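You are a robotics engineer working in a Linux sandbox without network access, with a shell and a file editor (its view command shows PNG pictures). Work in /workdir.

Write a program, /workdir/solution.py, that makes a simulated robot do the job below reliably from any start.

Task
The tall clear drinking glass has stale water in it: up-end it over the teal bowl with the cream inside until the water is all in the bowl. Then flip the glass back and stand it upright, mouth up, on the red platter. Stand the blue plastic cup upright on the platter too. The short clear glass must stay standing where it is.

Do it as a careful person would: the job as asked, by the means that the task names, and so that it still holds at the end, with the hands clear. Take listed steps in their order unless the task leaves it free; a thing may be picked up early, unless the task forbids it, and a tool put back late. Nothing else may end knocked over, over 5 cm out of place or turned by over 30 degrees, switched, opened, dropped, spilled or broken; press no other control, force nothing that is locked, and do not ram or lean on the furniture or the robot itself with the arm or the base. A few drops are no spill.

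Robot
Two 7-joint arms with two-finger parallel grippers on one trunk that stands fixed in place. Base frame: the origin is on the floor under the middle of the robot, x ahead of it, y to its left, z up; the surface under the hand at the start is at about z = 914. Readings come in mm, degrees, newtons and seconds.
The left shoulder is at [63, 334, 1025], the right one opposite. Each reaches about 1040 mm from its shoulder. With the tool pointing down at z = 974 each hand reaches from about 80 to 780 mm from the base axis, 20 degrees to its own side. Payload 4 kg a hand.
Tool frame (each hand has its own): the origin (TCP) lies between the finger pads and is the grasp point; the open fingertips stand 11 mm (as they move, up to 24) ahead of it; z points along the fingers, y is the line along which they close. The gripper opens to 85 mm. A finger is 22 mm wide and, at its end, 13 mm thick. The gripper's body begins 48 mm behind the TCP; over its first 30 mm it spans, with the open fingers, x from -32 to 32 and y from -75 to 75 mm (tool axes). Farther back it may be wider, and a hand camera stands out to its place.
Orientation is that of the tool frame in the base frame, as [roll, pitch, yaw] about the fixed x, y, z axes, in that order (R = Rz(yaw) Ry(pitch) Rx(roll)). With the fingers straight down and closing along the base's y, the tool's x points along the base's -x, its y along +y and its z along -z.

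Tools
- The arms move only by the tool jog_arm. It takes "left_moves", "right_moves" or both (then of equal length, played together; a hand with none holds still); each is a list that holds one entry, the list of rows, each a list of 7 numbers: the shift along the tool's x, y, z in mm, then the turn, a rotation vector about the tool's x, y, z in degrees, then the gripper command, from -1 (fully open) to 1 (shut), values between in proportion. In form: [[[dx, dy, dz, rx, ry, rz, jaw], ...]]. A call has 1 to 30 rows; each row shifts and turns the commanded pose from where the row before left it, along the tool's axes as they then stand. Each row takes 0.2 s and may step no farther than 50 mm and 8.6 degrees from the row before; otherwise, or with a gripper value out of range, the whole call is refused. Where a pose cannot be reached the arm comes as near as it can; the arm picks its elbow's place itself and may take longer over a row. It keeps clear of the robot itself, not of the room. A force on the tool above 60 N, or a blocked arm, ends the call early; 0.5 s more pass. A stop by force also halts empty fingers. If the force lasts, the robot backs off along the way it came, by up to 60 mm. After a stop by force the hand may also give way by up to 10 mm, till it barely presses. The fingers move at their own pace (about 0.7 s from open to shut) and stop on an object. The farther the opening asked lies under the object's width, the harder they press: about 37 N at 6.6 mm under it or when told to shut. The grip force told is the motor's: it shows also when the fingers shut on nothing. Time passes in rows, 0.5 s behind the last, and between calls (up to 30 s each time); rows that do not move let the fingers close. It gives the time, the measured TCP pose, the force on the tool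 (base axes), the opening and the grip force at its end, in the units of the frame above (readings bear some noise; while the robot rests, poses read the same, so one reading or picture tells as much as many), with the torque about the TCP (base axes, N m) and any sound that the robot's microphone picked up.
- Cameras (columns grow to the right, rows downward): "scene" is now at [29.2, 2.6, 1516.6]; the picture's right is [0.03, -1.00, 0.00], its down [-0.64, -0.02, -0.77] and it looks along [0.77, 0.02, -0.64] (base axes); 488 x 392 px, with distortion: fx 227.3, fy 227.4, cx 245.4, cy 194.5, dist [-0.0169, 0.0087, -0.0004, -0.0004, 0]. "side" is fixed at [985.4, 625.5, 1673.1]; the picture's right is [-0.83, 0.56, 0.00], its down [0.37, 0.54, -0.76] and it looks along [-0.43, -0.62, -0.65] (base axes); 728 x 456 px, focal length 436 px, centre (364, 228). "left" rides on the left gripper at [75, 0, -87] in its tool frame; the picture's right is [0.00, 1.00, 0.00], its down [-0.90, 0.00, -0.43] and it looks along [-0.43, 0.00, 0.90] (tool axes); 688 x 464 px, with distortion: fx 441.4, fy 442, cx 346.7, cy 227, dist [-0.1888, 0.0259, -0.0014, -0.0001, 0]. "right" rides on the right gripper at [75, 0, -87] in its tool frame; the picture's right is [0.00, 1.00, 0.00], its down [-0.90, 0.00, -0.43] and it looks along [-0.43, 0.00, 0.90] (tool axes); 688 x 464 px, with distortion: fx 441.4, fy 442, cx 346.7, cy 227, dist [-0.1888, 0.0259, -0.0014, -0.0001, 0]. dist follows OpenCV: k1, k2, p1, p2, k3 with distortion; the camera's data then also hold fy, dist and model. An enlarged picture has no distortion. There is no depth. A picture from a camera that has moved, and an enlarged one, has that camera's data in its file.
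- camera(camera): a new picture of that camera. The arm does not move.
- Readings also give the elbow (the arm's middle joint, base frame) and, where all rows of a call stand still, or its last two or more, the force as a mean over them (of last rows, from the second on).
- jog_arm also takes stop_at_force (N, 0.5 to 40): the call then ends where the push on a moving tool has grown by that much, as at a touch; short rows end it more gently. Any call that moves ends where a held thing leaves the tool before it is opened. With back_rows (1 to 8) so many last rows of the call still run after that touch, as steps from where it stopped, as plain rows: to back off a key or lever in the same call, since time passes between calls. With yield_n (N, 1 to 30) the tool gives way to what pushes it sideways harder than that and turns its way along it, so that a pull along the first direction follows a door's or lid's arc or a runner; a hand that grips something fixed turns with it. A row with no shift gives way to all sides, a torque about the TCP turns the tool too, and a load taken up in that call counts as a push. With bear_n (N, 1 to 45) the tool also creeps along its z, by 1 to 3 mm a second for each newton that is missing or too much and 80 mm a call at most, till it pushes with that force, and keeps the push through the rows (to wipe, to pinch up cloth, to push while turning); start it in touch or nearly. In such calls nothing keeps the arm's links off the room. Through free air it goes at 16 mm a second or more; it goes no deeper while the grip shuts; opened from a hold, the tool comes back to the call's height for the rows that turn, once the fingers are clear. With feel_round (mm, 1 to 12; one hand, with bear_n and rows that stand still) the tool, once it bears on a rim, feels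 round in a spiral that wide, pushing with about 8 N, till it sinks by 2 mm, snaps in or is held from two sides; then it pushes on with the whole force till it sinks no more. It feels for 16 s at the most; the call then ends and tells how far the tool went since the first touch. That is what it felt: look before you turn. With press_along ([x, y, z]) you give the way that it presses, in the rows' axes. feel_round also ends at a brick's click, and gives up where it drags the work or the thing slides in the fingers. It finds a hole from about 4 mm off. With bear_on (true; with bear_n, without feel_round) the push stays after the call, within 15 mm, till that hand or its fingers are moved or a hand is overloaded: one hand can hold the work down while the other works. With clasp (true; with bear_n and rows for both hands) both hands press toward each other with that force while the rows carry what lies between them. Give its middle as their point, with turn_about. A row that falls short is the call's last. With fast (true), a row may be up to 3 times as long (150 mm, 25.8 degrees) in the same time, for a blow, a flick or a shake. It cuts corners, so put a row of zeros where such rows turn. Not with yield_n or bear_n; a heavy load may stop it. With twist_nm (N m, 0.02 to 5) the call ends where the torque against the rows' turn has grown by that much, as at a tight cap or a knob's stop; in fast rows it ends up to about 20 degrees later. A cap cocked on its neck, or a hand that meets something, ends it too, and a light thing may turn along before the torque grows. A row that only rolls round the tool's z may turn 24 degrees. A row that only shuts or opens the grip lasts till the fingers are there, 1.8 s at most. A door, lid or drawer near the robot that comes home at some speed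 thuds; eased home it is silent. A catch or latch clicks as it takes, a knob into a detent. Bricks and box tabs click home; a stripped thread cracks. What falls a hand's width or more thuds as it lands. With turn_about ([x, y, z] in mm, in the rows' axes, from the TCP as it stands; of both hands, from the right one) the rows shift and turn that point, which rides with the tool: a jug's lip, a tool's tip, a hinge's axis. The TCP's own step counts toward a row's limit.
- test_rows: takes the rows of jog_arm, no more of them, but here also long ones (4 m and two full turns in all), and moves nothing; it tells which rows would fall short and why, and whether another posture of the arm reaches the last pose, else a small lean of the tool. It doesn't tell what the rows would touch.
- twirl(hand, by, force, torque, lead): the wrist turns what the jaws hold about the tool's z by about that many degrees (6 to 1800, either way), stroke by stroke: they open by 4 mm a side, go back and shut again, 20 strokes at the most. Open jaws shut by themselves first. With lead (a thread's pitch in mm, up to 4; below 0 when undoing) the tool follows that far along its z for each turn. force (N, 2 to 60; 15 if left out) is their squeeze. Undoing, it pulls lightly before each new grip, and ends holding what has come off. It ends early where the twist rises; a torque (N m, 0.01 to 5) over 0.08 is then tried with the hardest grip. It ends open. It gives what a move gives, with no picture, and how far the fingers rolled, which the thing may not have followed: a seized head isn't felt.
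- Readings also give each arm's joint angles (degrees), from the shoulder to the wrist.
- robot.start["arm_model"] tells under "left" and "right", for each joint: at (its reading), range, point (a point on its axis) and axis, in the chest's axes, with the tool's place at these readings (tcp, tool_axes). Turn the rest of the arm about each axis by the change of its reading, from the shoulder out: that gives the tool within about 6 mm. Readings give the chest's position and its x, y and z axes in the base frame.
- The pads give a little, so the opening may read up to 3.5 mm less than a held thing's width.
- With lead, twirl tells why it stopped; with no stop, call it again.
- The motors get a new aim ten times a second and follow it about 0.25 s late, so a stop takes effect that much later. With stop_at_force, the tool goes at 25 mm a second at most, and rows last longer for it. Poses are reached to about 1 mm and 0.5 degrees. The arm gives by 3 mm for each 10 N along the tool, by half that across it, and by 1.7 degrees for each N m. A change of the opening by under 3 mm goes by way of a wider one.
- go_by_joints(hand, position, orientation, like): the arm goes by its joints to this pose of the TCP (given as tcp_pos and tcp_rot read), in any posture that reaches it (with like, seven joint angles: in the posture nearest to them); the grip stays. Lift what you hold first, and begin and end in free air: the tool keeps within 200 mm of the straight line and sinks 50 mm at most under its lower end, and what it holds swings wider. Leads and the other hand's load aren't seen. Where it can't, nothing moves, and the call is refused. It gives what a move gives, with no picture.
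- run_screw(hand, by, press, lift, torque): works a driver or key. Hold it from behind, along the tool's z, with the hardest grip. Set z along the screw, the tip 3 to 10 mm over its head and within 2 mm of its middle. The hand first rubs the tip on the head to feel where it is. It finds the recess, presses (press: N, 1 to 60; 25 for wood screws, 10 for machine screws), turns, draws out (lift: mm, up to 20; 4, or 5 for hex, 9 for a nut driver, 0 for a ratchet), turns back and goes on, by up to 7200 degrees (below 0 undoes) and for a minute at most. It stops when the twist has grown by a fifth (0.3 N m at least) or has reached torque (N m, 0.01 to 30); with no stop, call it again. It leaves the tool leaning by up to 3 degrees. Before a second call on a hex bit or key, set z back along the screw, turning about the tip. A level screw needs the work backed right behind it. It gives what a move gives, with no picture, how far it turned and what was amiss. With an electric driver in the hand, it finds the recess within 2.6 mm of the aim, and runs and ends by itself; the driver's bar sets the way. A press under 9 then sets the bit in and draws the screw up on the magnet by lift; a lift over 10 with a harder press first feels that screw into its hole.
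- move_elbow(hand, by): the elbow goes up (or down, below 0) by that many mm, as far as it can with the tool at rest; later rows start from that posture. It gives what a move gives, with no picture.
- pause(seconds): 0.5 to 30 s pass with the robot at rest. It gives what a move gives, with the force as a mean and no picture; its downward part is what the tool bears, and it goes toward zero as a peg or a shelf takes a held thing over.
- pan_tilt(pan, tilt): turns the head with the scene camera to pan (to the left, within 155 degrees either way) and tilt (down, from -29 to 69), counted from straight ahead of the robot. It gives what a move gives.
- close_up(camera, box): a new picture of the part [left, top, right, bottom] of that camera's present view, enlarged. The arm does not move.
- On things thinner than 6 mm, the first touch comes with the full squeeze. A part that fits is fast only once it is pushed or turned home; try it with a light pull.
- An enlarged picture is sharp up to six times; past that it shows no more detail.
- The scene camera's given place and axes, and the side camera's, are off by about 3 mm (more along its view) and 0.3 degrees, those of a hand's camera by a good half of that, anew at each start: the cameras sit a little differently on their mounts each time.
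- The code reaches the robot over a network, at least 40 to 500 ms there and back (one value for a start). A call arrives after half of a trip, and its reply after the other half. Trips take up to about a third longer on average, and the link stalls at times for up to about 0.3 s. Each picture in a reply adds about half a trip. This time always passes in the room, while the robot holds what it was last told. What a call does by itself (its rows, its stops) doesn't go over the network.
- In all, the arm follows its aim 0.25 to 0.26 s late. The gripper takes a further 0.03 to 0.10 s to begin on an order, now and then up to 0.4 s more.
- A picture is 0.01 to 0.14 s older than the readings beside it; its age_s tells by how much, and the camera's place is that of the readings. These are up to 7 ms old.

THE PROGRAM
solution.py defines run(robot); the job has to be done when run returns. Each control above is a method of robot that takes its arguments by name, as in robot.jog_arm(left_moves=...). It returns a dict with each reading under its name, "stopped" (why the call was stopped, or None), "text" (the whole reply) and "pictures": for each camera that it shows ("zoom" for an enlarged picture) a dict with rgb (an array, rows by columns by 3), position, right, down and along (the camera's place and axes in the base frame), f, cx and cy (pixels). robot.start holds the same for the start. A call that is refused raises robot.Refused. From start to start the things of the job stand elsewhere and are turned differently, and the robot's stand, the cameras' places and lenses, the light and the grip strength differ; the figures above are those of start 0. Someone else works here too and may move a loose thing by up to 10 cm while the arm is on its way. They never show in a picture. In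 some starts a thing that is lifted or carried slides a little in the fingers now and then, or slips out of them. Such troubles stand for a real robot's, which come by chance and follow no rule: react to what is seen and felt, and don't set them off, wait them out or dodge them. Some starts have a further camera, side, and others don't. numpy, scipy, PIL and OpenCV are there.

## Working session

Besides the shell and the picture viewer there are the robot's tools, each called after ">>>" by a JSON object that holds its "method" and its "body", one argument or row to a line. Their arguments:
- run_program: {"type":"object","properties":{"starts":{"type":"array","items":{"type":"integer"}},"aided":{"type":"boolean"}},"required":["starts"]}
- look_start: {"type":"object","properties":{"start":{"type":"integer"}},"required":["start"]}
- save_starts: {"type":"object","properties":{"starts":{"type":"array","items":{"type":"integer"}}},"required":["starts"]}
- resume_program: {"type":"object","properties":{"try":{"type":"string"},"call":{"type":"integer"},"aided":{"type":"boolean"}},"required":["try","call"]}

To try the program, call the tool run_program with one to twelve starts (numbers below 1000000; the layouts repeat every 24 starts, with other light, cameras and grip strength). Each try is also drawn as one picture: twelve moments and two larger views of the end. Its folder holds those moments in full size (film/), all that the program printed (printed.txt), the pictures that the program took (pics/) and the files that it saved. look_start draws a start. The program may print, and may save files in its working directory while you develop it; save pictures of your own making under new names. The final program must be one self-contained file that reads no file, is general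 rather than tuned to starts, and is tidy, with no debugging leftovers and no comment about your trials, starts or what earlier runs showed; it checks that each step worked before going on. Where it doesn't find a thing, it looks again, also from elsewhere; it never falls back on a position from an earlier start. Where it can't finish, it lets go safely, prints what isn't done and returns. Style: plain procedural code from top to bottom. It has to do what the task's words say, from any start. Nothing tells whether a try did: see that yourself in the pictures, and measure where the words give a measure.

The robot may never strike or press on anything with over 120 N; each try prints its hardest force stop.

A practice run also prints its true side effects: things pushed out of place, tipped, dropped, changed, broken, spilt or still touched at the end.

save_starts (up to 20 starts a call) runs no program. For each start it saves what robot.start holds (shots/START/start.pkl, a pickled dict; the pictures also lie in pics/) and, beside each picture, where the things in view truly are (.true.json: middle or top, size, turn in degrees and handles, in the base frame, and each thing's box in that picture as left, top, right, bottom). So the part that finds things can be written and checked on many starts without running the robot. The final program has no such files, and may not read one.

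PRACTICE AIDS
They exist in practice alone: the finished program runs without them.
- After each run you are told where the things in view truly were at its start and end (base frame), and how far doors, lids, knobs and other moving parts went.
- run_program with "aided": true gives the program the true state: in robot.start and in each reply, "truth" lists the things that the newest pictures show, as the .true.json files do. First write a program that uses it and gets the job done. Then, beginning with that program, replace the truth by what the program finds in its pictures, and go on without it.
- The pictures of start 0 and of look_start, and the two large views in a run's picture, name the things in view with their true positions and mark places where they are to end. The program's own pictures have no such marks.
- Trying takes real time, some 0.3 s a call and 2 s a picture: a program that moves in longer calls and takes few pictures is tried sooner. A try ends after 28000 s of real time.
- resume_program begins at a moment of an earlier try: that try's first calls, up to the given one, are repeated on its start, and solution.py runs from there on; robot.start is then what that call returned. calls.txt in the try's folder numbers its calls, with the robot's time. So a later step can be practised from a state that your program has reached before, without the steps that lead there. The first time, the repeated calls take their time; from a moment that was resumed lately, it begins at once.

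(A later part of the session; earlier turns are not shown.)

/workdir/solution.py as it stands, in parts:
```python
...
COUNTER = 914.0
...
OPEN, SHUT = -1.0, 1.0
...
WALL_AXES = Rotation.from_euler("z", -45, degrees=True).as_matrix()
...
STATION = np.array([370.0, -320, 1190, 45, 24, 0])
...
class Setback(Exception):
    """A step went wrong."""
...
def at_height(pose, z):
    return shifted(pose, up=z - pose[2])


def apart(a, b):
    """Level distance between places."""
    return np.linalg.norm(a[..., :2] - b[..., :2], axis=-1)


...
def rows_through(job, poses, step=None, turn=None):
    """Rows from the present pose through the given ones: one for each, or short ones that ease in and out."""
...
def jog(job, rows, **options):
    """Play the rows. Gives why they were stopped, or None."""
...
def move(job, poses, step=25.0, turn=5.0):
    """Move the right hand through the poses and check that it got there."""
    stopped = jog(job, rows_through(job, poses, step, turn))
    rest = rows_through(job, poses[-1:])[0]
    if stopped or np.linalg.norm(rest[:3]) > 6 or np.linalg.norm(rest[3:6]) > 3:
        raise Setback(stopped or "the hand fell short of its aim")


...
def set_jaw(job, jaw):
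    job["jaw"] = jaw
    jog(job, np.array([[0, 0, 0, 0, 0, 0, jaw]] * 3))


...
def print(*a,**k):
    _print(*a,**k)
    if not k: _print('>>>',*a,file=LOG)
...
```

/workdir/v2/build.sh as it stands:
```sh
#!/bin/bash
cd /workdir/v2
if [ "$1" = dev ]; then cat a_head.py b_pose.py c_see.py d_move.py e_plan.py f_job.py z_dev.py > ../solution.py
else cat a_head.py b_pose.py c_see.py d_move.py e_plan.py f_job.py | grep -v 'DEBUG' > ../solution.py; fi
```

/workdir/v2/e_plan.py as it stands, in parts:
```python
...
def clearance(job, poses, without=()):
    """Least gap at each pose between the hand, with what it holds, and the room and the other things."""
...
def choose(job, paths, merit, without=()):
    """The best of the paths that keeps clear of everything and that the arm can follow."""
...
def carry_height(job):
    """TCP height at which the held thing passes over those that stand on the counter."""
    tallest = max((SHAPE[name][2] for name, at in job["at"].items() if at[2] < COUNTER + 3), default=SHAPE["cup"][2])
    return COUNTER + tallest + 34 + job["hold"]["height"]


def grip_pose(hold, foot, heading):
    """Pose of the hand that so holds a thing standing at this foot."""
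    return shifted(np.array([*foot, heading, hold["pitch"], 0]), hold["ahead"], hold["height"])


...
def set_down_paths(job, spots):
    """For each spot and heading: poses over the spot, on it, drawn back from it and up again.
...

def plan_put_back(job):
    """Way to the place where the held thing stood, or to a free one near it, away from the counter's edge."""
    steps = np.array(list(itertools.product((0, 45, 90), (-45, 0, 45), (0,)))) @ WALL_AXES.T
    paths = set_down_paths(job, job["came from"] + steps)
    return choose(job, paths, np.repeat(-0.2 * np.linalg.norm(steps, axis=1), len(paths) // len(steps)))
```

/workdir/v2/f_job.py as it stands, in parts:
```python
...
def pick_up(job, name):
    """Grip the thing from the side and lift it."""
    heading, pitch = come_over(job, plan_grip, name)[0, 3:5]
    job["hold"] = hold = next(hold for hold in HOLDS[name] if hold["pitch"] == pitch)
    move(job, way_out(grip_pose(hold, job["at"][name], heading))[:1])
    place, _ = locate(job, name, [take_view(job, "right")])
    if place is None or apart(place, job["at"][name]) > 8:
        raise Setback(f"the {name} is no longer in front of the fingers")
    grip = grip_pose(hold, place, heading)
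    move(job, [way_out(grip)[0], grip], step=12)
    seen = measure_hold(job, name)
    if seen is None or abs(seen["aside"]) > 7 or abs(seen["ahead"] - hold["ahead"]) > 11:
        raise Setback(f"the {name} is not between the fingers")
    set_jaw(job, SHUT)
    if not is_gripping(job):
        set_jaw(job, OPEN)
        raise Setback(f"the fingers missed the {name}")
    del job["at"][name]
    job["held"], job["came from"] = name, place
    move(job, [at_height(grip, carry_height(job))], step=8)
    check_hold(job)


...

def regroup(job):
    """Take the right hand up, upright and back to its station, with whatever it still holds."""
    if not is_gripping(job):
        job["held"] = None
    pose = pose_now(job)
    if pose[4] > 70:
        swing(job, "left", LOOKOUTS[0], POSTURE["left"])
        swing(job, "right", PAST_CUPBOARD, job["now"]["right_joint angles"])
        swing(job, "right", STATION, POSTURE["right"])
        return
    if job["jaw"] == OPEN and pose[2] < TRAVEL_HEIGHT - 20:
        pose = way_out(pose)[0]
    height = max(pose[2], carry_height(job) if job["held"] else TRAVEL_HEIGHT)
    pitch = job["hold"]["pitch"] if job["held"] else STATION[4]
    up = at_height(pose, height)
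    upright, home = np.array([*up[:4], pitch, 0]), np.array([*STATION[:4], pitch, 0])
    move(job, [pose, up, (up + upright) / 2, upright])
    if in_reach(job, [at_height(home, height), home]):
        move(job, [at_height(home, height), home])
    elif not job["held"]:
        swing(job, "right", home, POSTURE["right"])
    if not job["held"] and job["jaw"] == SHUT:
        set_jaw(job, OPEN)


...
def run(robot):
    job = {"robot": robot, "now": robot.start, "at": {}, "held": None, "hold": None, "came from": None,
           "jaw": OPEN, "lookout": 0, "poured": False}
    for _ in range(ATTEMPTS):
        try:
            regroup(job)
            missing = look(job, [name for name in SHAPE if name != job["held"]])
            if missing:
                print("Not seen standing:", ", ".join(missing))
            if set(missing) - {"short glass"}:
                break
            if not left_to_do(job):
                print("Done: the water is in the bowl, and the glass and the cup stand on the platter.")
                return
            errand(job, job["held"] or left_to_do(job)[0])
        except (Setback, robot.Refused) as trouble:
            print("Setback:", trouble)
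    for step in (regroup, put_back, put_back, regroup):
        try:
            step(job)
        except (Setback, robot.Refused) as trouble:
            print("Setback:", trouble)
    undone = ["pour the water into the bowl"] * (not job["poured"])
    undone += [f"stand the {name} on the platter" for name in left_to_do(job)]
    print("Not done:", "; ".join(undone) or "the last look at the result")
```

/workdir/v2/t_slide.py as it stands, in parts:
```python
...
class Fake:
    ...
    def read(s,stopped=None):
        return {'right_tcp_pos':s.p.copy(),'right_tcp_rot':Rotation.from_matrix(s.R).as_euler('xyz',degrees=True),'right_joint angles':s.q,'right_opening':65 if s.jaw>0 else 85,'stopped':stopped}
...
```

```bash
cd /workdir; grep -v "see " runs/034_start317/log.txt | cut -c1-200 | sed 's/q \[[^]]*\]//' | head -22; echo; grep -v "see " runs/035_start317/log.txt | cut -c1-200 | sed 's/q \[[^]]*\]//' | head -20
```

```text
1 111s swing [ 766  209 1102   60   22    0]  F2 o56.3 g40 e [ 366 -205 1289]
      HELD glass [19.4 -0.2  1.4] tilt 3 z 1057.0
2 113s regroup [ 766  210 1101   60   22    0]  F3 o56.3 g40 e [ 363 -208 1288]
4 116s regroup [ 541  -91 1103   52   22    0]  F2 o56.3 g39 e [ 140 -378 1434]
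5 120s regroup [ 371 -320 1193   45   22    0]  F3 o55.1 g36 e [  28 -271 1440]
      SLID glass [30.1  0.1 -1.3] tilt 5 z 1158.0
9 130s come_over<set_down [ 763  204 1099   60   22    0]  F2 o54.4 g34 e [ 367 -219 1290]
      SLID glass [36.7 -0.3 -2. ] tilt 8 z 1068.0
      hold {'height': 26.0, 'ahead': 9.0, 'pitch': 16.0, 'aside': -1.5} 0.44
14 133s come_over<set_down [ 765  203 1073   60   30    0]  F3 o54.4 g34 e [ 365 -184 1279]
      hold {'height': 28.0, 'ahead': 9.0, 'pitch': 16.0, 'aside': 0.0} 0.45
18 136s set_down [764 203 988  60  30   0]  F2 o54.4 g34 e [ 390 -196 1253]
21 141s set_down [765 204 952  60  30   0]  F1 o54.4 g34 e [ 404 -200 1235] stopped in row 17 (right hand): the force on the tool changed by as much as was asked; the co
22 143s set_jaw<set_down [765 203 952  60  30   0]  F1 o84.7 g0 e [ 403 -199 1234]
      SLID glass [ 24.1  -0.7 -15.1] tilt 0 z 920.0
23 148s set_down [ 740  160 1119   60   30    0]  F1 o84.7 g0 e [ 335 -220 1322]
>>> Setback: the glass is not where it was put down
27 151s regroup [ 740  160 1119   60   24    0]  F1 o84.7 g0 e [ 344 -250 1327]
29 157s regroup [ 369 -319 1189   45   24    0]  F1 o84.7 g0 e [  29 -268 1439]
34 163s come_over<pick_up [ 602  -95 1119   70   32    0]  F1 o84.7 g0 e [ 230 -404 1404]
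38 166s pick_up [ 601  -92 1021   70   32    0]  F1 o84.7 g0 e [ 274 -434 1371]
40 169s pick_up [618 -45 992  70  32   0]  F1 o84.7 g0 e [ 312 -419 1350]

1 188s swing [ 369 -319 1189   45   22    0]  F3 o54.7 g34 e [   9 -287 1440]
      HELD glass [38.6  0.3  1.4] tilt 14 z 1155.0
2 189s regroup [ 369 -319 1189   45   22    0]  F3 o54.7 g34 e [   8 -288 1440]
4 190s regroup [ 370 -320 1190   45   22    0]  F2 o54.7 g34 e [   8 -285 1440]
8 199s come_over<set_down [ 765  204 1099   60   22    0]  F3 o54.7 g33 e [ 361 -208 1290]
      hold {'height': 28.0, 'ahead': 18.0, 'pitch': 22.0, 'aside': -3.0} 0.42
13 204s come_over<set_down [ 764  201 1076   60   29    0]  F3 o54.7 g34 e [ 353 -179 1283]
      hold {'height': 26.0, 'ahead': 19.5, 'pitch': 22.0, 'aside': -3.0} 0.44
17 208s set_down [765 202 990  60  29   0]  F2 o54.7 g34 e [ 381 -189 1257]
20 213s set_down [764 202 953  60  29   0]  F1 o54.7 g34 e [ 398 -196 1235] stopped in row 17 (right hand): the force on the tool changed by as much as was asked; the co
21 214s set_jaw<set_down [764 202 953  60  29   0]  F2 o85.1 g0 e [ 398 -194 1238]
      SLID glass [ 22.5   0.6 -15.9] tilt 0 z 920.0
22 219s set_down [ 739  158 1118   60   29    0]  F1 o85.1 g0 e [ 329 -221 1331]
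>>> Setback: the glass is not where it was put down
26 222s regroup [ 740  158 1119   60   24    0]  F1 o85.1 g0 e [ 336 -239 1329]
28 229s regroup [ 369 -319 1192   45   24    0]  F0 o85.1 g0 e [  10 -278 1439]
33 234s come_over<pick_up [ 604  -96 1118   70   32    0]  F1 o85.1 g0 e [ 230 -378 1407]
37 238s pick_up [ 601  -92 1024   70   32    0]  F1 o85.1 g0 e [ 269 -393 1385]
39 241s pick_up [617 -44 990  70  32   0]  F1 o85.1 g0 e [ 307 -383 1359]
      hold {'height': 75.0, 'ahead': 1.5, 'pitch': 29.0, 'aside': 0.0} 0.86
```

```bash
cd /workdir; python - <<'EOF'
s=open('v2/e_plan.py').read()
old=s[s.index("def plan_put_back("):]
print(repr(old[-120:]))
new='''def spots_near_home(job):
    """The place where the held thing stood, then others near it, away from the counter's edge."""
    return job["came from"] + np.array(list(itertools.product((0, 45, 90), (0, -45, 45), (0,)))) @ WALL_AXES.T


def plan_put_back(job):
    """Way to the place where the held thing stood, or to a free one near it."""
    spots = spots_near_home(job)
    paths = set_down_paths(job, spots)
    return choose(job, paths, np.repeat(-0.2 * apart(spots, spots[0]), len(paths) // len(spots)))


'''
open('v2/e_plan.py','w').write(s.replace(old,new))
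s=open('v2/f_job.py').read()
old='''def regroup(job):
'''
new='''def let_go(job):
    """Last resort: lower whatever the hand still holds by touch alone, where there is most room, and open."""
    if job["held"]:
        paths = np.array(set_down_paths(job, spots_near_home(job)))
        paths = paths[np.abs(paths[:, 0, 3] - STATION[3]) < 16]
        over = paths[clearance(job, paths[:, 1] + [0, 0, 30, 0, 0, 0]).argmax(), 0]
        move(job, [over])
        if jog(job, rows_through(job, [at_height(over, COUNTER)], 4, 5), stop_at_force=4):
            set_jaw(job, OPEN)


def regroup(job):
'''
s=s.replace(old,new).replace("(regroup, put_back, put_back, regroup)","(regroup, put_back, regroup, let_go, regroup)")
open('v2/f_job.py','w').write(s)
EOF
v2/build.sh; awk 'length>120' solution.py; python v2/t_plan.py 0 0 | cut -c1-150 | tail -4; timeout 400 python v2/t_slide.py 0 5 3 2>&1 | cut -c1-300 | tail
```

```text
'm"] + steps)\n    return choose(job, paths, np.repeat(-0.2 * np.linalg.norm(steps, axis=1), len(paths) // len(steps)))\n\n\n'
20  fails 0 spare 10 cab 32 apart 98 glass h65 p22 | pour h45 z1107 | set h68 [38. 31.] | cup h70 p32 | set h75 [-38. -31.] | ok 
21  fails 0 spare 10 cab 35 apart 98 glass h60 p22 | pour h60 z1107 | set h60 [38. 31.] | cup h70 p32 | set h67 [-38. -31.] | ok 
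22  fails 0 spare 6 cab 36 apart 98 glass h65 p22 | pour h75 z1107 | set h60 [38. 31.] | cup h75 p32 | set h67 [-38. -31.] | ok 
23  fails 0 spare 7 cab 41 apart 98 glass h70 p22 | pour h60 z1107 | set h53 [46. 16.] | cup h85 p32 | set h60 [-46. -16.] | ok 
4  cab 74 glass h95 p24 | SLIDE2 [48, 9, 33] | SLIDE3 [29, 5, 27] | Setback: no clear way is in reach | Setback: no clear way is in reach | Setback: no clear way is in reach | Setback: no clear way is in reach | Setback: no clear way is in reach ... Not done: pour the water into the bowl; stan
12  cab 37 glass h65 p22 | pour h60 z1107 | SLIDE6 [26, 8, 16] | set h60 [ 8. 48.] | cup h70 p32 | SLIDE1 [29, -1, 29] | Setback: no clear way is in reach | Setback: no clear way is in reach ... Not done: stand the cup on the platter
19  cab 104 glass h65 p22 | SLIDE2 [24, 2, 10] | Setback: no clear way is in reach | Setback: no clear way is in reach | Setback: no clear way is in reach | Setback: no clear way is in reach | Setback: no clear way is in reach | Setback: no clear way is in reach ... Not done: pour the water into the
bad 3 of 72
```

```bash
cd /workdir; v2/build.sh dev; cat >> solution.py <<'EOF'

ATTEMPTS = 1
def pour(job): raise Setback("forced")
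def put_back(job): raise Setback("forced")
EOF
```

```text
(no output)
```

>>> {"method": "run_program", "body": {
  "starts": [4,10,17],
  "aided": true
}}

```text
start 4: the program ran to its end; ended at 59 s after 30 calls; force stops 0; side effects: water glass n5 is still touched; picture: runs/036_start4/film.png
truly, at the start (base frame, mm): water glass middle [417.0, -64.0, 974.0], turned -135.0 degrees; soup bowl middle [522.0, -140.0, 944.0], turned -124.0 degrees; red platter middle [704.0, 193.0, 933.0], turned 48.0 degrees; plastic cup middle [388.0, 70.0, 964.0], turned 43.0 degrees; short glass middle [742.0, -120.0, 957.0], turned -135.0 degrees
truly, at the end (base frame, mm): water glass middle [376.0, -312.0, 1173.0], turned 169.0 degrees; soup bowl middle [522.0, -140.0, 944.0], turned -124.0 degrees; red platter middle [704.0, 193.0, 933.0], turned 48.0 degrees; plastic cup middle [388.0, 70.0, 964.0], turned 43.0 degrees; short glass middle [742.0, -120.0, 957.0], turned -135.0 degrees
truly, parts that move: wide top drawer slides from 0 (shut) to 453 (open) mm: 0 at the start, 0 to 0 on the way, 0 at the end
Setback: forced
Setback: forced
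Not done: pour the water into the bowl; stand the glass on the platter; stand the cup on the platter

start 10: the program ran to its end; ended at 66 s after 30 calls; force stops 0; side effects: water glass n5 is still touched; picture: runs/036_start10/film.png
truly, at the start (base frame, mm): water glass middle [453.0, -99.0, 974.0], turned -135.0 degrees; soup bowl middle [621.0, -196.0, 944.0], turned 161.0 degrees; red platter middle [757.0, 134.0, 933.0], turned -135.0 degrees; plastic cup middle [549.0, 25.0, 964.0], turned 125.0 degrees; short glass middle [778.0, -155.0, 957.0], turned -135.0 degrees
truly, at the end (base frame, mm): water glass middle [374.0, -315.0, 1186.0], turned -156.0 degrees; soup bowl middle [621.0, -196.0, 944.0], turned 161.0 degrees; red platter middle [757.0, 134.0, 933.0], turned -135.0 degrees; plastic cup middle [549.0, 25.0, 964.0], turned 125.0 degrees; short glass middle [778.0, -155.0, 957.0], turned -135.0 degrees
truly, parts that move: wide top drawer slides from 0 (shut) to 453 (open) mm: 0 at the start, 0 to 0 on the way, 0 at the end
Setback: forced
Setback: forced
Not done: pour the water into the bowl; stand the glass on the platter; stand the cup on the platter

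start 17: the program ran to its end; ended at 75 s after 31 calls; force stops 0; side effects: none; picture: runs/036_start17/film.png
truly, at the start (base frame, mm): water glass middle [488.0, -134.0, 974.0], turned -135.0 degrees; soup bowl middle [648.0, -163.0, 944.0], turned -64.0 degrees; red platter middle [792.0, 99.0, 933.0], turned -135.0 degrees; plastic cup middle [467.0, -33.0, 964.0], turned -40.0 degrees; short glass middle [813.0, -191.0, 957.0], turned -135.0 degrees
truly, at the end (base frame, mm): water glass middle [458.0, -171.0, 974.0], turned -143.0 degrees; soup bowl middle [648.0, -163.0, 944.0], turned -64.0 degrees; red platter middle [792.0, 99.0, 933.0], turned -135.0 degrees; plastic cup middle [467.0, -33.0, 964.0], turned -40.0 degrees; short glass middle [813.0, -191.0, 957.0], turned -135.0 degrees
truly, parts that move: wide top drawer slides from 0 (shut) to 453 (open) mm: 0 at the start, 0 to 0 on the way, 0 at the end
Setback: forced
Setback: forced
Not done: pour the water into the bowl; stand the glass on the platter; stand the cup on the platter
```

```bash
cd /workdir; for s in 4 10 17; do grep -v "see " runs/036_start$s/log.txt | sed 's/q \[[^]]*\]//' | cut -c1-420 | tail -8; echo; done
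```

```text
22 47s regroup [ 370 -320 1189   45   24    0]  F4 o63.4 g28 e [  17 -279 1440]
24 48s regroup [ 371 -320 1191   45   24    0]  F3 o63.4 g28 e [  12 -277 1440]
25 51s let_go [ 379 -102 1122   38   24    0]  F2 o62.9 g26 e [-101 -130 1357]
26 53s let_go [ 381 -102 1108   38   25    0]  F3 o62.9 g26 e [ -81 -106 1351] right hand out of reach, approached as far as the arm can: row 6 (row 6: joint 4 at its end (1 is at the shoulder); short by 6.0 mm and 0.0 degrees)
27 54s let_go [ 381 -101 1105   38   24    0]  F3 o62.9 g26 e [ -76 -102 1353] right hand out of reach, approached as far as the arm can: row 2 (row 2: joint 4 at its end (1 is at the shoulder); short by 5.0 mm and 0.0 degrees)
28 55s regroup [ 381 -102 1124   38   24    0]  F3 o62.9 g26 e [ -89 -105 1351]
30 59s regroup [ 369 -319 1189   45   24    0]  F3 o62.9 g26 e [  26 -268 1440]
>>> Not done: pour the water into the bowl; stand the glass on the platter; stand the cup on the platter

22 51s regroup [ 369 -321 1190   45   22    0]  F3 o58.1 g44 e [  24 -277 1444]
24 52s regroup [ 370 -319 1190   45   22    0]  F2 o58.1 g43 e [  19 -275 1437]
25 56s let_go [ 444 -101 1113   30   22    0]  F3 o58.1 g43 e [ -59 -164 1391]
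26 59s let_go [ 446 -101 1077   30   22    0]  F2 o58.1 g43 e [ -10 -242 1431] right hand out of reach, approached as far as the arm can: row 11 (row 11: joint 4 at its end (1 is at the shoulder); short by 5.0 mm and 0.0 degrees)
27 60s let_go [ 447 -100 1074   30   23    0]  F3 o58.1 g44 e [   0 -263 1434] right hand out of reach, approached as far as the arm can: row 2 (row 2: joint 4 at its end (1 is at the shoulder); short by 4.0 mm and 0.0 degrees)
28 62s regroup [ 447 -100 1112   30   22    0]  F3 o58.1 g43 e [ -43 -264 1429]
30 66s regroup [ 369 -320 1190   45   22    0]  F3 o58.1 g43 e [  26 -277 1441]
>>> Not done: pour the water into the bowl; stand the glass on the platter; stand the cup on the platter

25 58s let_go [ 456 -172 1112   60   22    0]  F3 o58.7 g28 e [  89 -359 1444]
26 64s let_go [ 457 -172 1012   60   22    0]  F3 o58.7 g28 e [ 184 -429 1413]
27 67s let_go [ 457 -173  988   60   22    0]  F1 o58.7 g28 e [ 210 -444 1400] stopped in row 8 (right hand): the force on the tool changed by as much as was asked; the commanded pose now lies on the row's line, as far along as t
28 69s set_jaw<let_go [ 457 -173  988   60   22    0]  F1 o85.2 g0 e [ 210 -444 1400]
      SLID glass [-12.5   0.3   7.3] tilt 0 z 914.0
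29 72s regroup [ 430 -219 1120   60   24    0]  F1 o85.2 g0 e [  72 -350 1444]
31 75s regroup [ 370 -319 1188   45   24    0]  F1 o85.2 g0 e [  22 -273 1439]
>>> Not done: pour the water into the bowl; stand the glass on the platter; stand the cup on the platter
```

```bash
cd /workdir; python - <<'EOF'
s=open('v2/e_plan.py').read(); o=open('v2/e_plan_027.txt').read()
s=s[:s.index("def spots_near_home(")]+o[o.index("def plan_put_back("):]
open('v2/e_plan.py','w').write(s)
s=open('v2/f_job.py').read()
old=s[s.index("def let_go("):s.index("def regroup(")]
new='''def let_go(job):
    """Last resort: lower whatever the hand still holds by touch alone, the way it was taken, and open."""
    if job["held"]:
        grip = grip_pose(job["hold"], job["came from"], job["taken along"])
        move(job, [at_height(grip, carry_height(job))])
        if jog(job, rows_through(job, [at_height(grip, COUNTER)], 4, 5), stop_at_force=4):
            set_jaw(job, OPEN)


'''
s=s.replace(old,new)
s=s.replace('job["held"], job["came from"] = name, place','job["held"], job["came from"], job["taken along"] = name, place, heading')
s=s.replace('''"came from": None,
           "jaw": OPEN,''','''"came from": None,
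           "taken along": None, "jaw": OPEN,''')
open('v2/f_job.py','w').write(s)
EOF
v2/build.sh; diff v2/solution_027.py solution.py; awk 'length>120' solution.py; v2/build.sh dev; cat >> solution.py <<'EOF'

ATTEMPTS = 1
def pour(job): raise Setback("forced")
def put_back(job): raise Setback("forced")
EOF
```

```text
172a173,182
> def along_sides(view, edges, name, feet):
>     """How well the two side lines of the thing standing at each foot lie along edges of the picture, up to 1."""
>     foot, rim, height = SHAPE[name]
>     eye = view["position"] - feet
>     facing = np.arctan2(eye[:, 1:2], eye[:, :1])
>     flank = np.arccos(np.clip((foot + (rim - foot) * eye[:, 2] / height) / np.hypot(*eye[:, :2].T), -1, 1))
>     sides = [on_wall(name, feet, facing + way * flank[:, None], np.linspace(0.05, 0.9, 7)) for way in (1, -1)]
>     return sum(along_edges(view, edges, side) for side in sides) / 2
> 
> 
175c185
<     foot, rim, height = SHAPE[name]
---
>     _, rim, height = SHAPE[name]
186,190c196
<         eye = view["position"] - feet
<         facing = np.arctan2(eye[:, 1:2], eye[:, :1])
<         flank = np.arccos(np.clip((foot + (rim - foot) * eye[:, 2] / height) / np.hypot(*eye[:, :2].T), -1, 1))
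<         sides = [on_wall(name, feet, facing + way * flank[:, None], np.linspace(0.05, 0.9, 7)) for way in (1, -1)]
<         fit = 0.6 * fit + 0.2 * sum(along_edges(view, edges, side) for side in sides)
---
>         fit = 0.6 * fit + 0.4 * along_sides(view, edges, name, feet)
236c242,246
<     """How the thing sits between the fingers and how far it is off their middle. None if it isn't seen there."""
---
>     """How the thing sits between the fingers and how far it is off their middle. None if it isn't seen there.
> 
>     The rim of a thing that has slid up leaves the top of the picture; that part counts as neither seen nor missing.
>     A held thing's width at the fingers has to suit their opening.
>     """
238,240c248,251
<     edges, play = edge_field(view, name, 200), 3.0 if job["held"] else 7.5
<     feet = np.array(list(itertools.product(np.arange(-9, 20, 1.5), np.arange(-play, play + 1, 1.5),
<                                            -np.arange(SHAPE[name][2] + 16, 28, -2))))
---
>     edges, (foot, rim, height) = edge_field(view, name, 150), SHAPE[name]
>     play = 3.0 if job["held"] else 7.5
>     heights = np.arange(24, height + 17, 2) if job["held"] else usual["height"] + np.arange(-10, 11, 2)
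>     feet = np.array(list(itertools.product(np.arange(-9, 25, 1.5), np.arange(-play, play + 1, 1.5), -heights)))
241a253,254
>     misfit = np.abs(2 * np.interp(-feet[:, 2], [0, height], [foot, rim]) - job["now"]["right_opening"])
>     doubt = 0.05 * np.maximum(misfit - 3.5, 0) if job["held"] else 0
247,253c260,264
<         rim = along_edges(level, edges, rims)
<         likely = np.argsort(-rim)[:200]
<         score = rim[likely] + 0.4 * along_edges(level, edges, floors[likely])
<         best = likely[score.argmax()]
<         fits.append((score.max() - 0.01 * abs(pitch - usual["pitch"]), rim[best], pitch, *feet[best]))
<     _, clearness, pitch, ahead, aside, depth = max(fits)
<     return {"height": -depth, "ahead": ahead, "pitch": pitch, "aside": aside} if clearness > 0.45 else None
---
>         score = (0.62 * (along_edges(level, edges, rims) + 0.45 * (project(level, rims).imag < 0).mean(1))
>                  + 0.19 * (along_edges(level, edges, floors) + along_sides(level, edges, name, feet)) - doubt)
>         fits.append((score.max() - 0.007 * abs(pitch - usual["pitch"]), pitch, *feet[score.argmax()]))
>     clearness, pitch, ahead, aside, depth = max(fits)
>     return {"height": -depth, "ahead": ahead, "pitch": pitch, "aside": aside} if clearness > 0.36 else None
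380c391
<     tallest = max(SHAPE[name][2] for name, at in job["at"].items() if at[2] < COUNTER + 3)
---
>     tallest = max((SHAPE[name][2] for name, at in job["at"].items() if at[2] < COUNTER + 3), default=SHAPE["cup"][2])
438c449
<     A thing that has turned in the fingers may lean a little, so that the wrist stays up. It rights itself.
---
>     A thing that has turned or slid up in the fingers may lean a little, so that the wrist stays up. It rights itself.
440c451,452
<     hold = {**job["hold"], "pitch": np.clip(20, job["hold"]["pitch"], job["hold"]["pitch"] + 9)}
---
>     steep = np.interp(job["hold"]["height"], [24, 52], [31, 20])
>     hold = {**job["hold"], "pitch": np.clip(steep, job["hold"]["pitch"], job["hold"]["pitch"] + 15)}
536c548
<     job["held"], job["came from"] = name, place
---
>     job["held"], job["came from"], job["taken along"] = name, place, heading
582a595,603
> def let_go(job):
>     """Last resort: lower whatever the hand still holds by touch alone, the way it was taken, and open."""
>     if job["held"]:
>         grip = grip_pose(job["hold"], job["came from"], job["taken along"])
>         move(job, [at_height(grip, carry_height(job))])
>         if jog(job, rows_through(job, [at_height(grip, COUNTER)], 4, 5), stop_at_force=4):
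>             set_jaw(job, OPEN)
> 
> 
630c651
<            "jaw": OPEN, "lookout": 0, "poured": False}
---
>            "taken along": None, "jaw": OPEN, "lookout": 0, "poured": False}
645c666
<     for step in (regroup, put_back, put_back, regroup):
---
>     for step in (regroup, put_back, regroup, let_go, regroup):
```

>>> {"method": "run_program", "body": {
  "starts": [4,10],
  "aided": true
}}

```text
start 4: the program ran to its end; ended at 49 s after 27 calls; force stops 0; side effects: none; picture: runs/037_start4/film.png
truly, at the start (base frame, mm): water glass middle [417.0, -64.0, 974.0], turned -135.0 degrees; soup bowl middle [522.0, -140.0, 944.0], turned -124.0 degrees; red platter middle [704.0, 193.0, 933.0], turned 48.0 degrees; plastic cup middle [388.0, 70.0, 964.0], turned 43.0 degrees; short glass middle [742.0, -120.0, 957.0], turned -135.0 degrees
truly, at the end (base frame, mm): water glass middle [419.0, -61.0, 974.0], turned -155.0 degrees; soup bowl middle [522.0, -140.0, 944.0], turned -124.0 degrees; red platter middle [704.0, 193.0, 933.0], turned 48.0 degrees; plastic cup middle [388.0, 70.0, 964.0], turned 43.0 degrees; short glass middle [742.0, -120.0, 957.0], turned -135.0 degrees
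truly, parts that move: wide top drawer slides from 0 (shut) to 453 (open) mm: 0 at the start, 0 to 0 on the way, 0 at the end
Setback: stopped in row 15 (right hand): the held thing left the tool; the commanded pose is now the measured one
Setback: forced
Not done: pour the water into the bowl; stand the glass on the platter; stand the cup on the platter

start 10: the program ran to its end; ended at 69 s after 31 calls; force stops 0; side effects: none; picture: runs/037_start10/film.png
truly, at the start (base frame, mm): water glass middle [453.0, -99.0, 974.0], turned -135.0 degrees; soup bowl middle [621.0, -196.0, 944.0], turned 161.0 degrees; red platter middle [757.0, 134.0, 933.0], turned -135.0 degrees; plastic cup middle [549.0, 25.0, 964.0], turned 125.0 degrees; short glass middle [778.0, -155.0, 957.0], turned -135.0 degrees
truly, at the end (base frame, mm): water glass middle [453.0, -100.0, 974.0], turned -136.0 degrees; soup bowl middle [621.0, -196.0, 944.0], turned 161.0 degrees; red platter middle [757.0, 134.0, 933.0], turned -135.0 degrees; plastic cup middle [549.0, 25.0, 964.0], turned 125.0 degrees; short glass middle [778.0, -155.0, 957.0], turned -135.0 degrees
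truly, parts that move: wide top drawer slides from 0 (shut) to 453 (open) mm: 0 at the start, 0 to 0 on the way, 0 at the end
Setback: forced
Setback: forced
Not done: pour the water into the bowl; stand the glass on the platter; stand the cup on the platter
```

```bash
cd /workdir; v2/build.sh; cp solution.py v2/solution_038.py; md5sum solution.py; python -m pyflakes solution.py 2>&1 | head; grep -c DEBUG solution.py
```

```text
b53bab59f843f8262f5b9bb752c8e6da  solution.py
python3.13: No module named pyflakes
0
```

>>> {"method": "run_program", "body": {
  "starts": [400,401,402,403,404,405,406,407,408,409,410,411]
}}

```text
start 400: the program ran to its end; ended at 167 s after 90 calls; force stops 0; side effects: none; picture: runs/038_start400/film.png
truly, at the start (base frame, mm): water glass middle [488.0, -64.0, 974.0], turned -135.0 degrees; soup bowl middle [638.0, -109.0, 944.0], turned -33.0 degrees; red platter middle [757.0, 205.0, 933.0], turned 137.0 degrees; plastic cup middle [522.0, 113.0, 964.0], turned 12.0 degrees; short glass middle [813.0, -120.0, 957.0], turned -135.0 degrees
truly, at the end (base frame, mm): water glass middle [798.0, 242.0, 980.0], turned -142.0 degrees; soup bowl middle [638.0, -109.0, 944.0], turned -33.0 degrees; red platter middle [757.0, 205.0, 933.0], turned 137.0 degrees; plastic cup middle [716.0, 164.0, 970.0], turned -11.0 degrees; short glass middle [813.0, -120.0, 957.0], turned -135.0 degrees
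truly, parts that move: wide top drawer slides from 0 (shut) to 453 (open) mm: 0 at the start, 0 to 0 on the way, 0 at the end
Done: the water is in the bowl, and the glass and the cup stand on the platter.

start 401: the program ran to its end; ended at 161 s after 94 calls; force stops 0; side effects: none; picture: runs/038_start401/film.png
truly, at the start (base frame, mm): water glass middle [488.0, -134.0, 974.0], turned -135.0 degrees; soup bowl middle [648.0, -163.0, 944.0], turned -64.0 degrees; red platter middle [792.0, 99.0, 933.0], turned -135.0 degrees; plastic cup middle [467.0, -33.0, 964.0], turned -40.0 degrees; short glass middle [813.0, -191.0, 957.0], turned -135.0 degrees
truly, at the end (base frame, mm): water glass middle [842.0, 115.0, 980.0], turned -150.0 degrees; soup bowl middle [599.0, -230.0, 944.0], turned -64.0 degrees; red platter middle [792.0, 99.0, 933.0], turned -135.0 degrees; plastic cup middle [746.0, 82.0, 970.0], turned -47.0 degrees; short glass middle [813.0, -191.0, 957.0], turned -135.0 degrees
truly, parts that move: wide top drawer slides from 0 (shut) to 453 (open) mm: 0 at the start, 0 to 0 on the way, 0 at the end
Done: the water is in the bowl, and the glass and the cup stand on the platter.

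start 402: the program ran to its end; ended at 153 s after 89 calls; force stops 0; side effects: none; picture: runs/038_start402/film.png
truly, at the start (base frame, mm): water glass middle [453.0, -28.0, 974.0], turned -135.0 degrees; soup bowl middle [602.0, -78.0, 944.0], turned -141.0 degrees; red platter middle [724.0, 211.0, 933.0], turned -130.0 degrees; plastic cup middle [520.0, 70.0, 964.0], turned 167.0 degrees; short glass middle [778.0, -85.0, 957.0], turned -135.0 degrees
truly, at the end (base frame, mm): water glass middle [765.0, 245.0, 980.0], turned -145.0 degrees; soup bowl middle [602.0, -78.0, 944.0], turned -141.0 degrees; red platter middle [724.0, 211.0, 933.0], turned -130.0 degrees; plastic cup middle [687.0, 179.0, 970.0], turned 161.0 degrees; short glass middle [778.0, -85.0, 957.0], turned -135.0 degrees
truly, parts that move: wide top drawer slides from 0 (shut) to 453 (open) mm: 0 at the start, 0 to 0 on the way, 0 at the end
Done: the water is in the bowl, and the glass and the cup stand on the platter.

start 403: the program ran to its end; ended at 189 s after 106 calls; force stops 0; side effects: none; picture: runs/038_start403/film.png
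truly, at the start (base frame, mm): water glass middle [488.0, -64.0, 974.0], turned -135.0 degrees; soup bowl middle [670.0, -216.0, 944.0], turned 132.0 degrees; red platter middle [792.0, 170.0, 933.0], turned -135.0 degrees; plastic cup middle [642.0, -18.0, 964.0], turned 129.0 degrees; short glass middle [813.0, -120.0, 957.0], turned -135.0 degrees
truly, at the end (base frame, mm): water glass middle [827.0, 191.0, 980.0], turned -142.0 degrees; soup bowl middle [670.0, -216.0, 944.0], turned 132.0 degrees; red platter middle [792.0, 170.0, 933.0], turned -135.0 degrees; plastic cup middle [752.0, 134.0, 970.0], turned 118.0 degrees; short glass middle [813.0, -120.0, 957.0], turned -135.0 degrees
truly, parts that move: wide top drawer slides from 0 (shut) to 453 (open) mm: 0 at the start, 0 to 0 on the way, 0 at the end
Setback: the glass or the bowl shifted before the pour
Done: the water is in the bowl, and the glass and the cup stand on the platter.

start 404: the program ran to its end; ended at 168 s after 89 calls; force stops 0; side effects: none; picture: runs/038_start404/film.png
truly, at the start (base frame, mm): water glass middle [453.0, -170.0, 974.0], turned -135.0 degrees; soup bowl middle [637.0, -307.0, 944.0], turned -88.0 degrees; red platter middle [733.0, 78.0, 933.0], turned -140.0 degrees; plastic cup middle [534.0, -66.0, 964.0], turned 170.0 degrees; short glass middle [778.0, -226.0, 957.0], turned -135.0 degrees
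truly, at the end (base frame, mm): water glass middle [774.0, 108.0, 980.0], turned -133.0 degrees; soup bowl middle [637.0, -307.0, 944.0], turned -88.0 degrees; red platter middle [733.0, 78.0, 933.0], turned -140.0 degrees; plastic cup middle [699.0, 46.0, 970.0], turned 175.0 degrees; short glass middle [778.0, -226.0, 957.0], turned -135.0 degrees
truly, parts that move: wide top drawer slides from 0 (shut) to 453 (open) mm: 0 at the start, 0 to 0 on the way, 0 at the end
Done: the water is in the bowl, and the glass and the cup stand on the platter.

start 405: the program ran to its end; ended at 160 s after 89 calls; force stops 0; side effects: none; picture: runs/038_start405/film.png
truly, at the start (base frame, mm): water glass middle [523.0, -99.0, 974.0], turned -135.0 degrees; soup bowl middle [716.0, -231.0, 944.0], turned -138.0 degrees; red platter middle [771.0, 136.0, 933.0], turned 121.0 degrees; plastic cup middle [597.0, -41.0, 964.0], turned 140.0 degrees; short glass middle [849.0, -156.0, 957.0], turned -135.0 degrees
truly, at the end (base frame, mm): water glass middle [812.0, 172.0, 980.0], turned -139.0 degrees; soup bowl middle [716.0, -231.0, 944.0], turned -138.0 degrees; red platter middle [771.0, 136.0, 933.0], turned 121.0 degrees; plastic cup middle [735.0, 106.0, 970.0], turned 139.0 degrees; short glass middle [849.0, -156.0, 957.0], turned -135.0 degrees
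truly, parts that move: wide top drawer slides from 0 (shut) to 453 (open) mm: 0 at the start, 0 to 0 on the way, 0 at the end
Done: the water is in the bowl, and the glass and the cup stand on the platter.

start 406: the program ran to its end; ended at 181 s after 89 calls; force stops 0; side effects: none; picture: runs/038_start406/film.png
truly, at the start (base frame, mm): water glass middle [453.0, -99.0, 974.0], turned -135.0 degrees; soup bowl middle [591.0, -140.0, 944.0], turned 44.0 degrees; red platter middle [757.0, 134.0, 933.0], turned -135.0 degrees; plastic cup middle [525.0, -18.0, 964.0], turned -177.0 degrees; short glass middle [778.0, -155.0, 957.0], turned -135.0 degrees
truly, at the end (base frame, mm): water glass middle [799.0, 167.0, 980.0], turned -140.0 degrees; soup bowl middle [591.0, -140.0, 944.0], turned 44.0 degrees; red platter middle [757.0, 134.0, 933.0], turned -135.0 degrees; plastic cup middle [722.0, 107.0, 970.0], turned 175.0 degrees; short glass middle [778.0, -155.0, 957.0], turned -135.0 degrees
truly, parts that move: wide top drawer slides from 0 (shut) to 453 (open) mm: 0 at the start, 0 to 0 on the way, 0 at the end
Done: the water is in the bowl, and the glass and the cup stand on the platter.

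start 407: the program ran to its end; ended at 189 s after 89 calls; force stops 0; side effects: none; picture: runs/038_start407/film.png
truly, at the start (base frame, mm): water glass middle [417.0, -134.0, 974.0], turned -135.0 degrees; soup bowl middle [554.0, -177.0, 944.0], turned 134.0 degrees; red platter middle [721.0, 99.0, 933.0], turned -135.0 degrees; plastic cup middle [459.0, 35.0, 964.0], turned -51.0 degrees; short glass middle [742.0, -191.0, 957.0], turned -135.0 degrees
truly, at the end (base frame, mm): water glass middle [768.0, 116.0, 980.0], turned -151.0 degrees; soup bowl middle [554.0, -177.0, 944.0], turned 134.0 degrees; red platter middle [721.0, 99.0, 933.0], turned -135.0 degrees; plastic cup middle [672.0, 81.0, 970.0], turned -63.0 degrees; short glass middle [742.0, -191.0, 957.0], turned -135.0 degrees
truly, parts that move: wide top drawer slides from 0 (shut) to 453 (open) mm: 0 at the start, 0 to 0 on the way, 0 at the end
Done: the water is in the bowl, and the glass and the cup stand on the platter.

start 408: the program ran to its end; ended at 168 s after 89 calls; force stops 0; side effects: none; picture: runs/038_start408/film.png
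truly, at the start (base frame, mm): water glass middle [417.0, -134.0, 974.0], turned -135.0 degrees; soup bowl middle [586.0, -295.0, 944.0], turned 26.0 degrees; red platter middle [671.0, 149.0, 933.0], turned -127.0 degrees; plastic cup middle [534.0, -74.0, 964.0], turned -140.0 degrees; short glass middle [742.0, -191.0, 957.0], turned -135.0 degrees
truly, at the end (base frame, mm): water glass middle [699.0, 194.0, 980.0], turned -129.0 degrees; soup bowl middle [586.0, -295.0, 944.0], turned 26.0 degrees; red platter middle [671.0, 149.0, 933.0], turned -127.0 degrees; plastic cup middle [650.0, 108.0, 970.0], turned -127.0 degrees; short glass middle [742.0, -191.0, 957.0], turned -135.0 degrees
truly, parts that move: wide top drawer slides from 0 (shut) to 453 (open) mm: 0 at the start, 0 to 0 on the way, 0 at the end
Done: the water is in the bowl, and the glass and the cup stand on the platter.

start 409: the program ran to its end; ended at 175 s after 89 calls; force stops 0; side effects: none; picture: runs/038_start409/film.png
truly, at the start (base frame, mm): water glass middle [488.0, -64.0, 974.0], turned -135.0 degrees; soup bowl middle [605.0, -147.0, 944.0], turned -118.0 degrees; red platter middle [792.0, 170.0, 933.0], turned -135.0 degrees; plastic cup middle [544.0, 22.0, 964.0], turned 158.0 degrees; short glass middle [813.0, -120.0, 957.0], turned -135.0 degrees
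truly, at the end (base frame, mm): water glass middle [838.0, 185.0, 980.0], turned -145.0 degrees; soup bowl middle [605.0, -147.0, 944.0], turned -118.0 degrees; red platter middle [792.0, 170.0, 933.0], turned -135.0 degrees; plastic cup middle [743.0, 150.0, 970.0], turned 142.0 degrees; short glass middle [813.0, -120.0, 957.0], turned -135.0 degrees
truly, parts that move: wide top drawer slides from 0 (shut) to 453 (open) mm: 0 at the start, 0 to 0 on the way, 0 at the end
Done: the water is in the bowl, and the glass and the cup stand on the platter.

start 410: the program ran to its end; ended at 182 s after 89 calls; force stops 0; side effects: none; picture: runs/038_start410/film.png
truly, at the start (base frame, mm): water glass middle [453.0, -99.0, 974.0], turned -135.0 degrees; soup bowl middle [595.0, -182.0, 944.0], turned 157.0 degrees; red platter middle [779.0, 132.0, 933.0], turned -136.0 degrees; plastic cup middle [523.0, -15.0, 964.0], turned 178.0 degrees; short glass middle [778.0, -155.0, 957.0], turned -135.0 degrees
truly, at the end (base frame, mm): water glass middle [828.0, 146.0, 980.0], turned -149.0 degrees; soup bowl middle [595.0, -182.0, 944.0], turned 157.0 degrees; red platter middle [779.0, 132.0, 933.0], turned -136.0 degrees; plastic cup middle [735.0, 110.0, 970.0], turned 170.0 degrees; short glass middle [778.0, -155.0, 957.0], turned -135.0 degrees
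truly, parts that move: wide top drawer slides from 0 (shut) to 453 (open) mm: 0 at the start, 0 to 0 on the way, 0 at the end
Done: the water is in the bowl, and the glass and the cup stand on the platter.

start 411: the program ran to its end; ended at 208 s after 89 calls; force stops 0; side effects: none; picture: runs/038_start411/film.png
truly, at the start (base frame, mm): water glass middle [417.0, -64.0, 974.0], turned -135.0 degrees; soup bowl middle [601.0, -209.0, 944.0], turned 156.0 degrees; red platter middle [721.0, 170.0, 933.0], turned -135.0 degrees; plastic cup middle [525.0, 39.0, 964.0], turned -110.0 degrees; short glass middle [742.0, -120.0, 957.0], turned -135.0 degrees
truly, at the end (base frame, mm): water glass middle [763.0, 202.0, 980.0], turned -150.0 degrees; soup bowl middle [601.0, -209.0, 944.0], turned 156.0 degrees; red platter middle [721.0, 170.0, 933.0], turned -135.0 degrees; plastic cup middle [685.0, 141.0, 970.0], turned -115.0 degrees; short glass middle [742.0, -120.0, 957.0], turned -135.0 degrees
truly, parts that move: wide top drawer slides from 0 (shut) to 453 (open) mm: 0 at the start, 0 to 0 on the way, 0 at the end
Done: the water is in the bowl, and the glass and the cup stand on the platter.
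```

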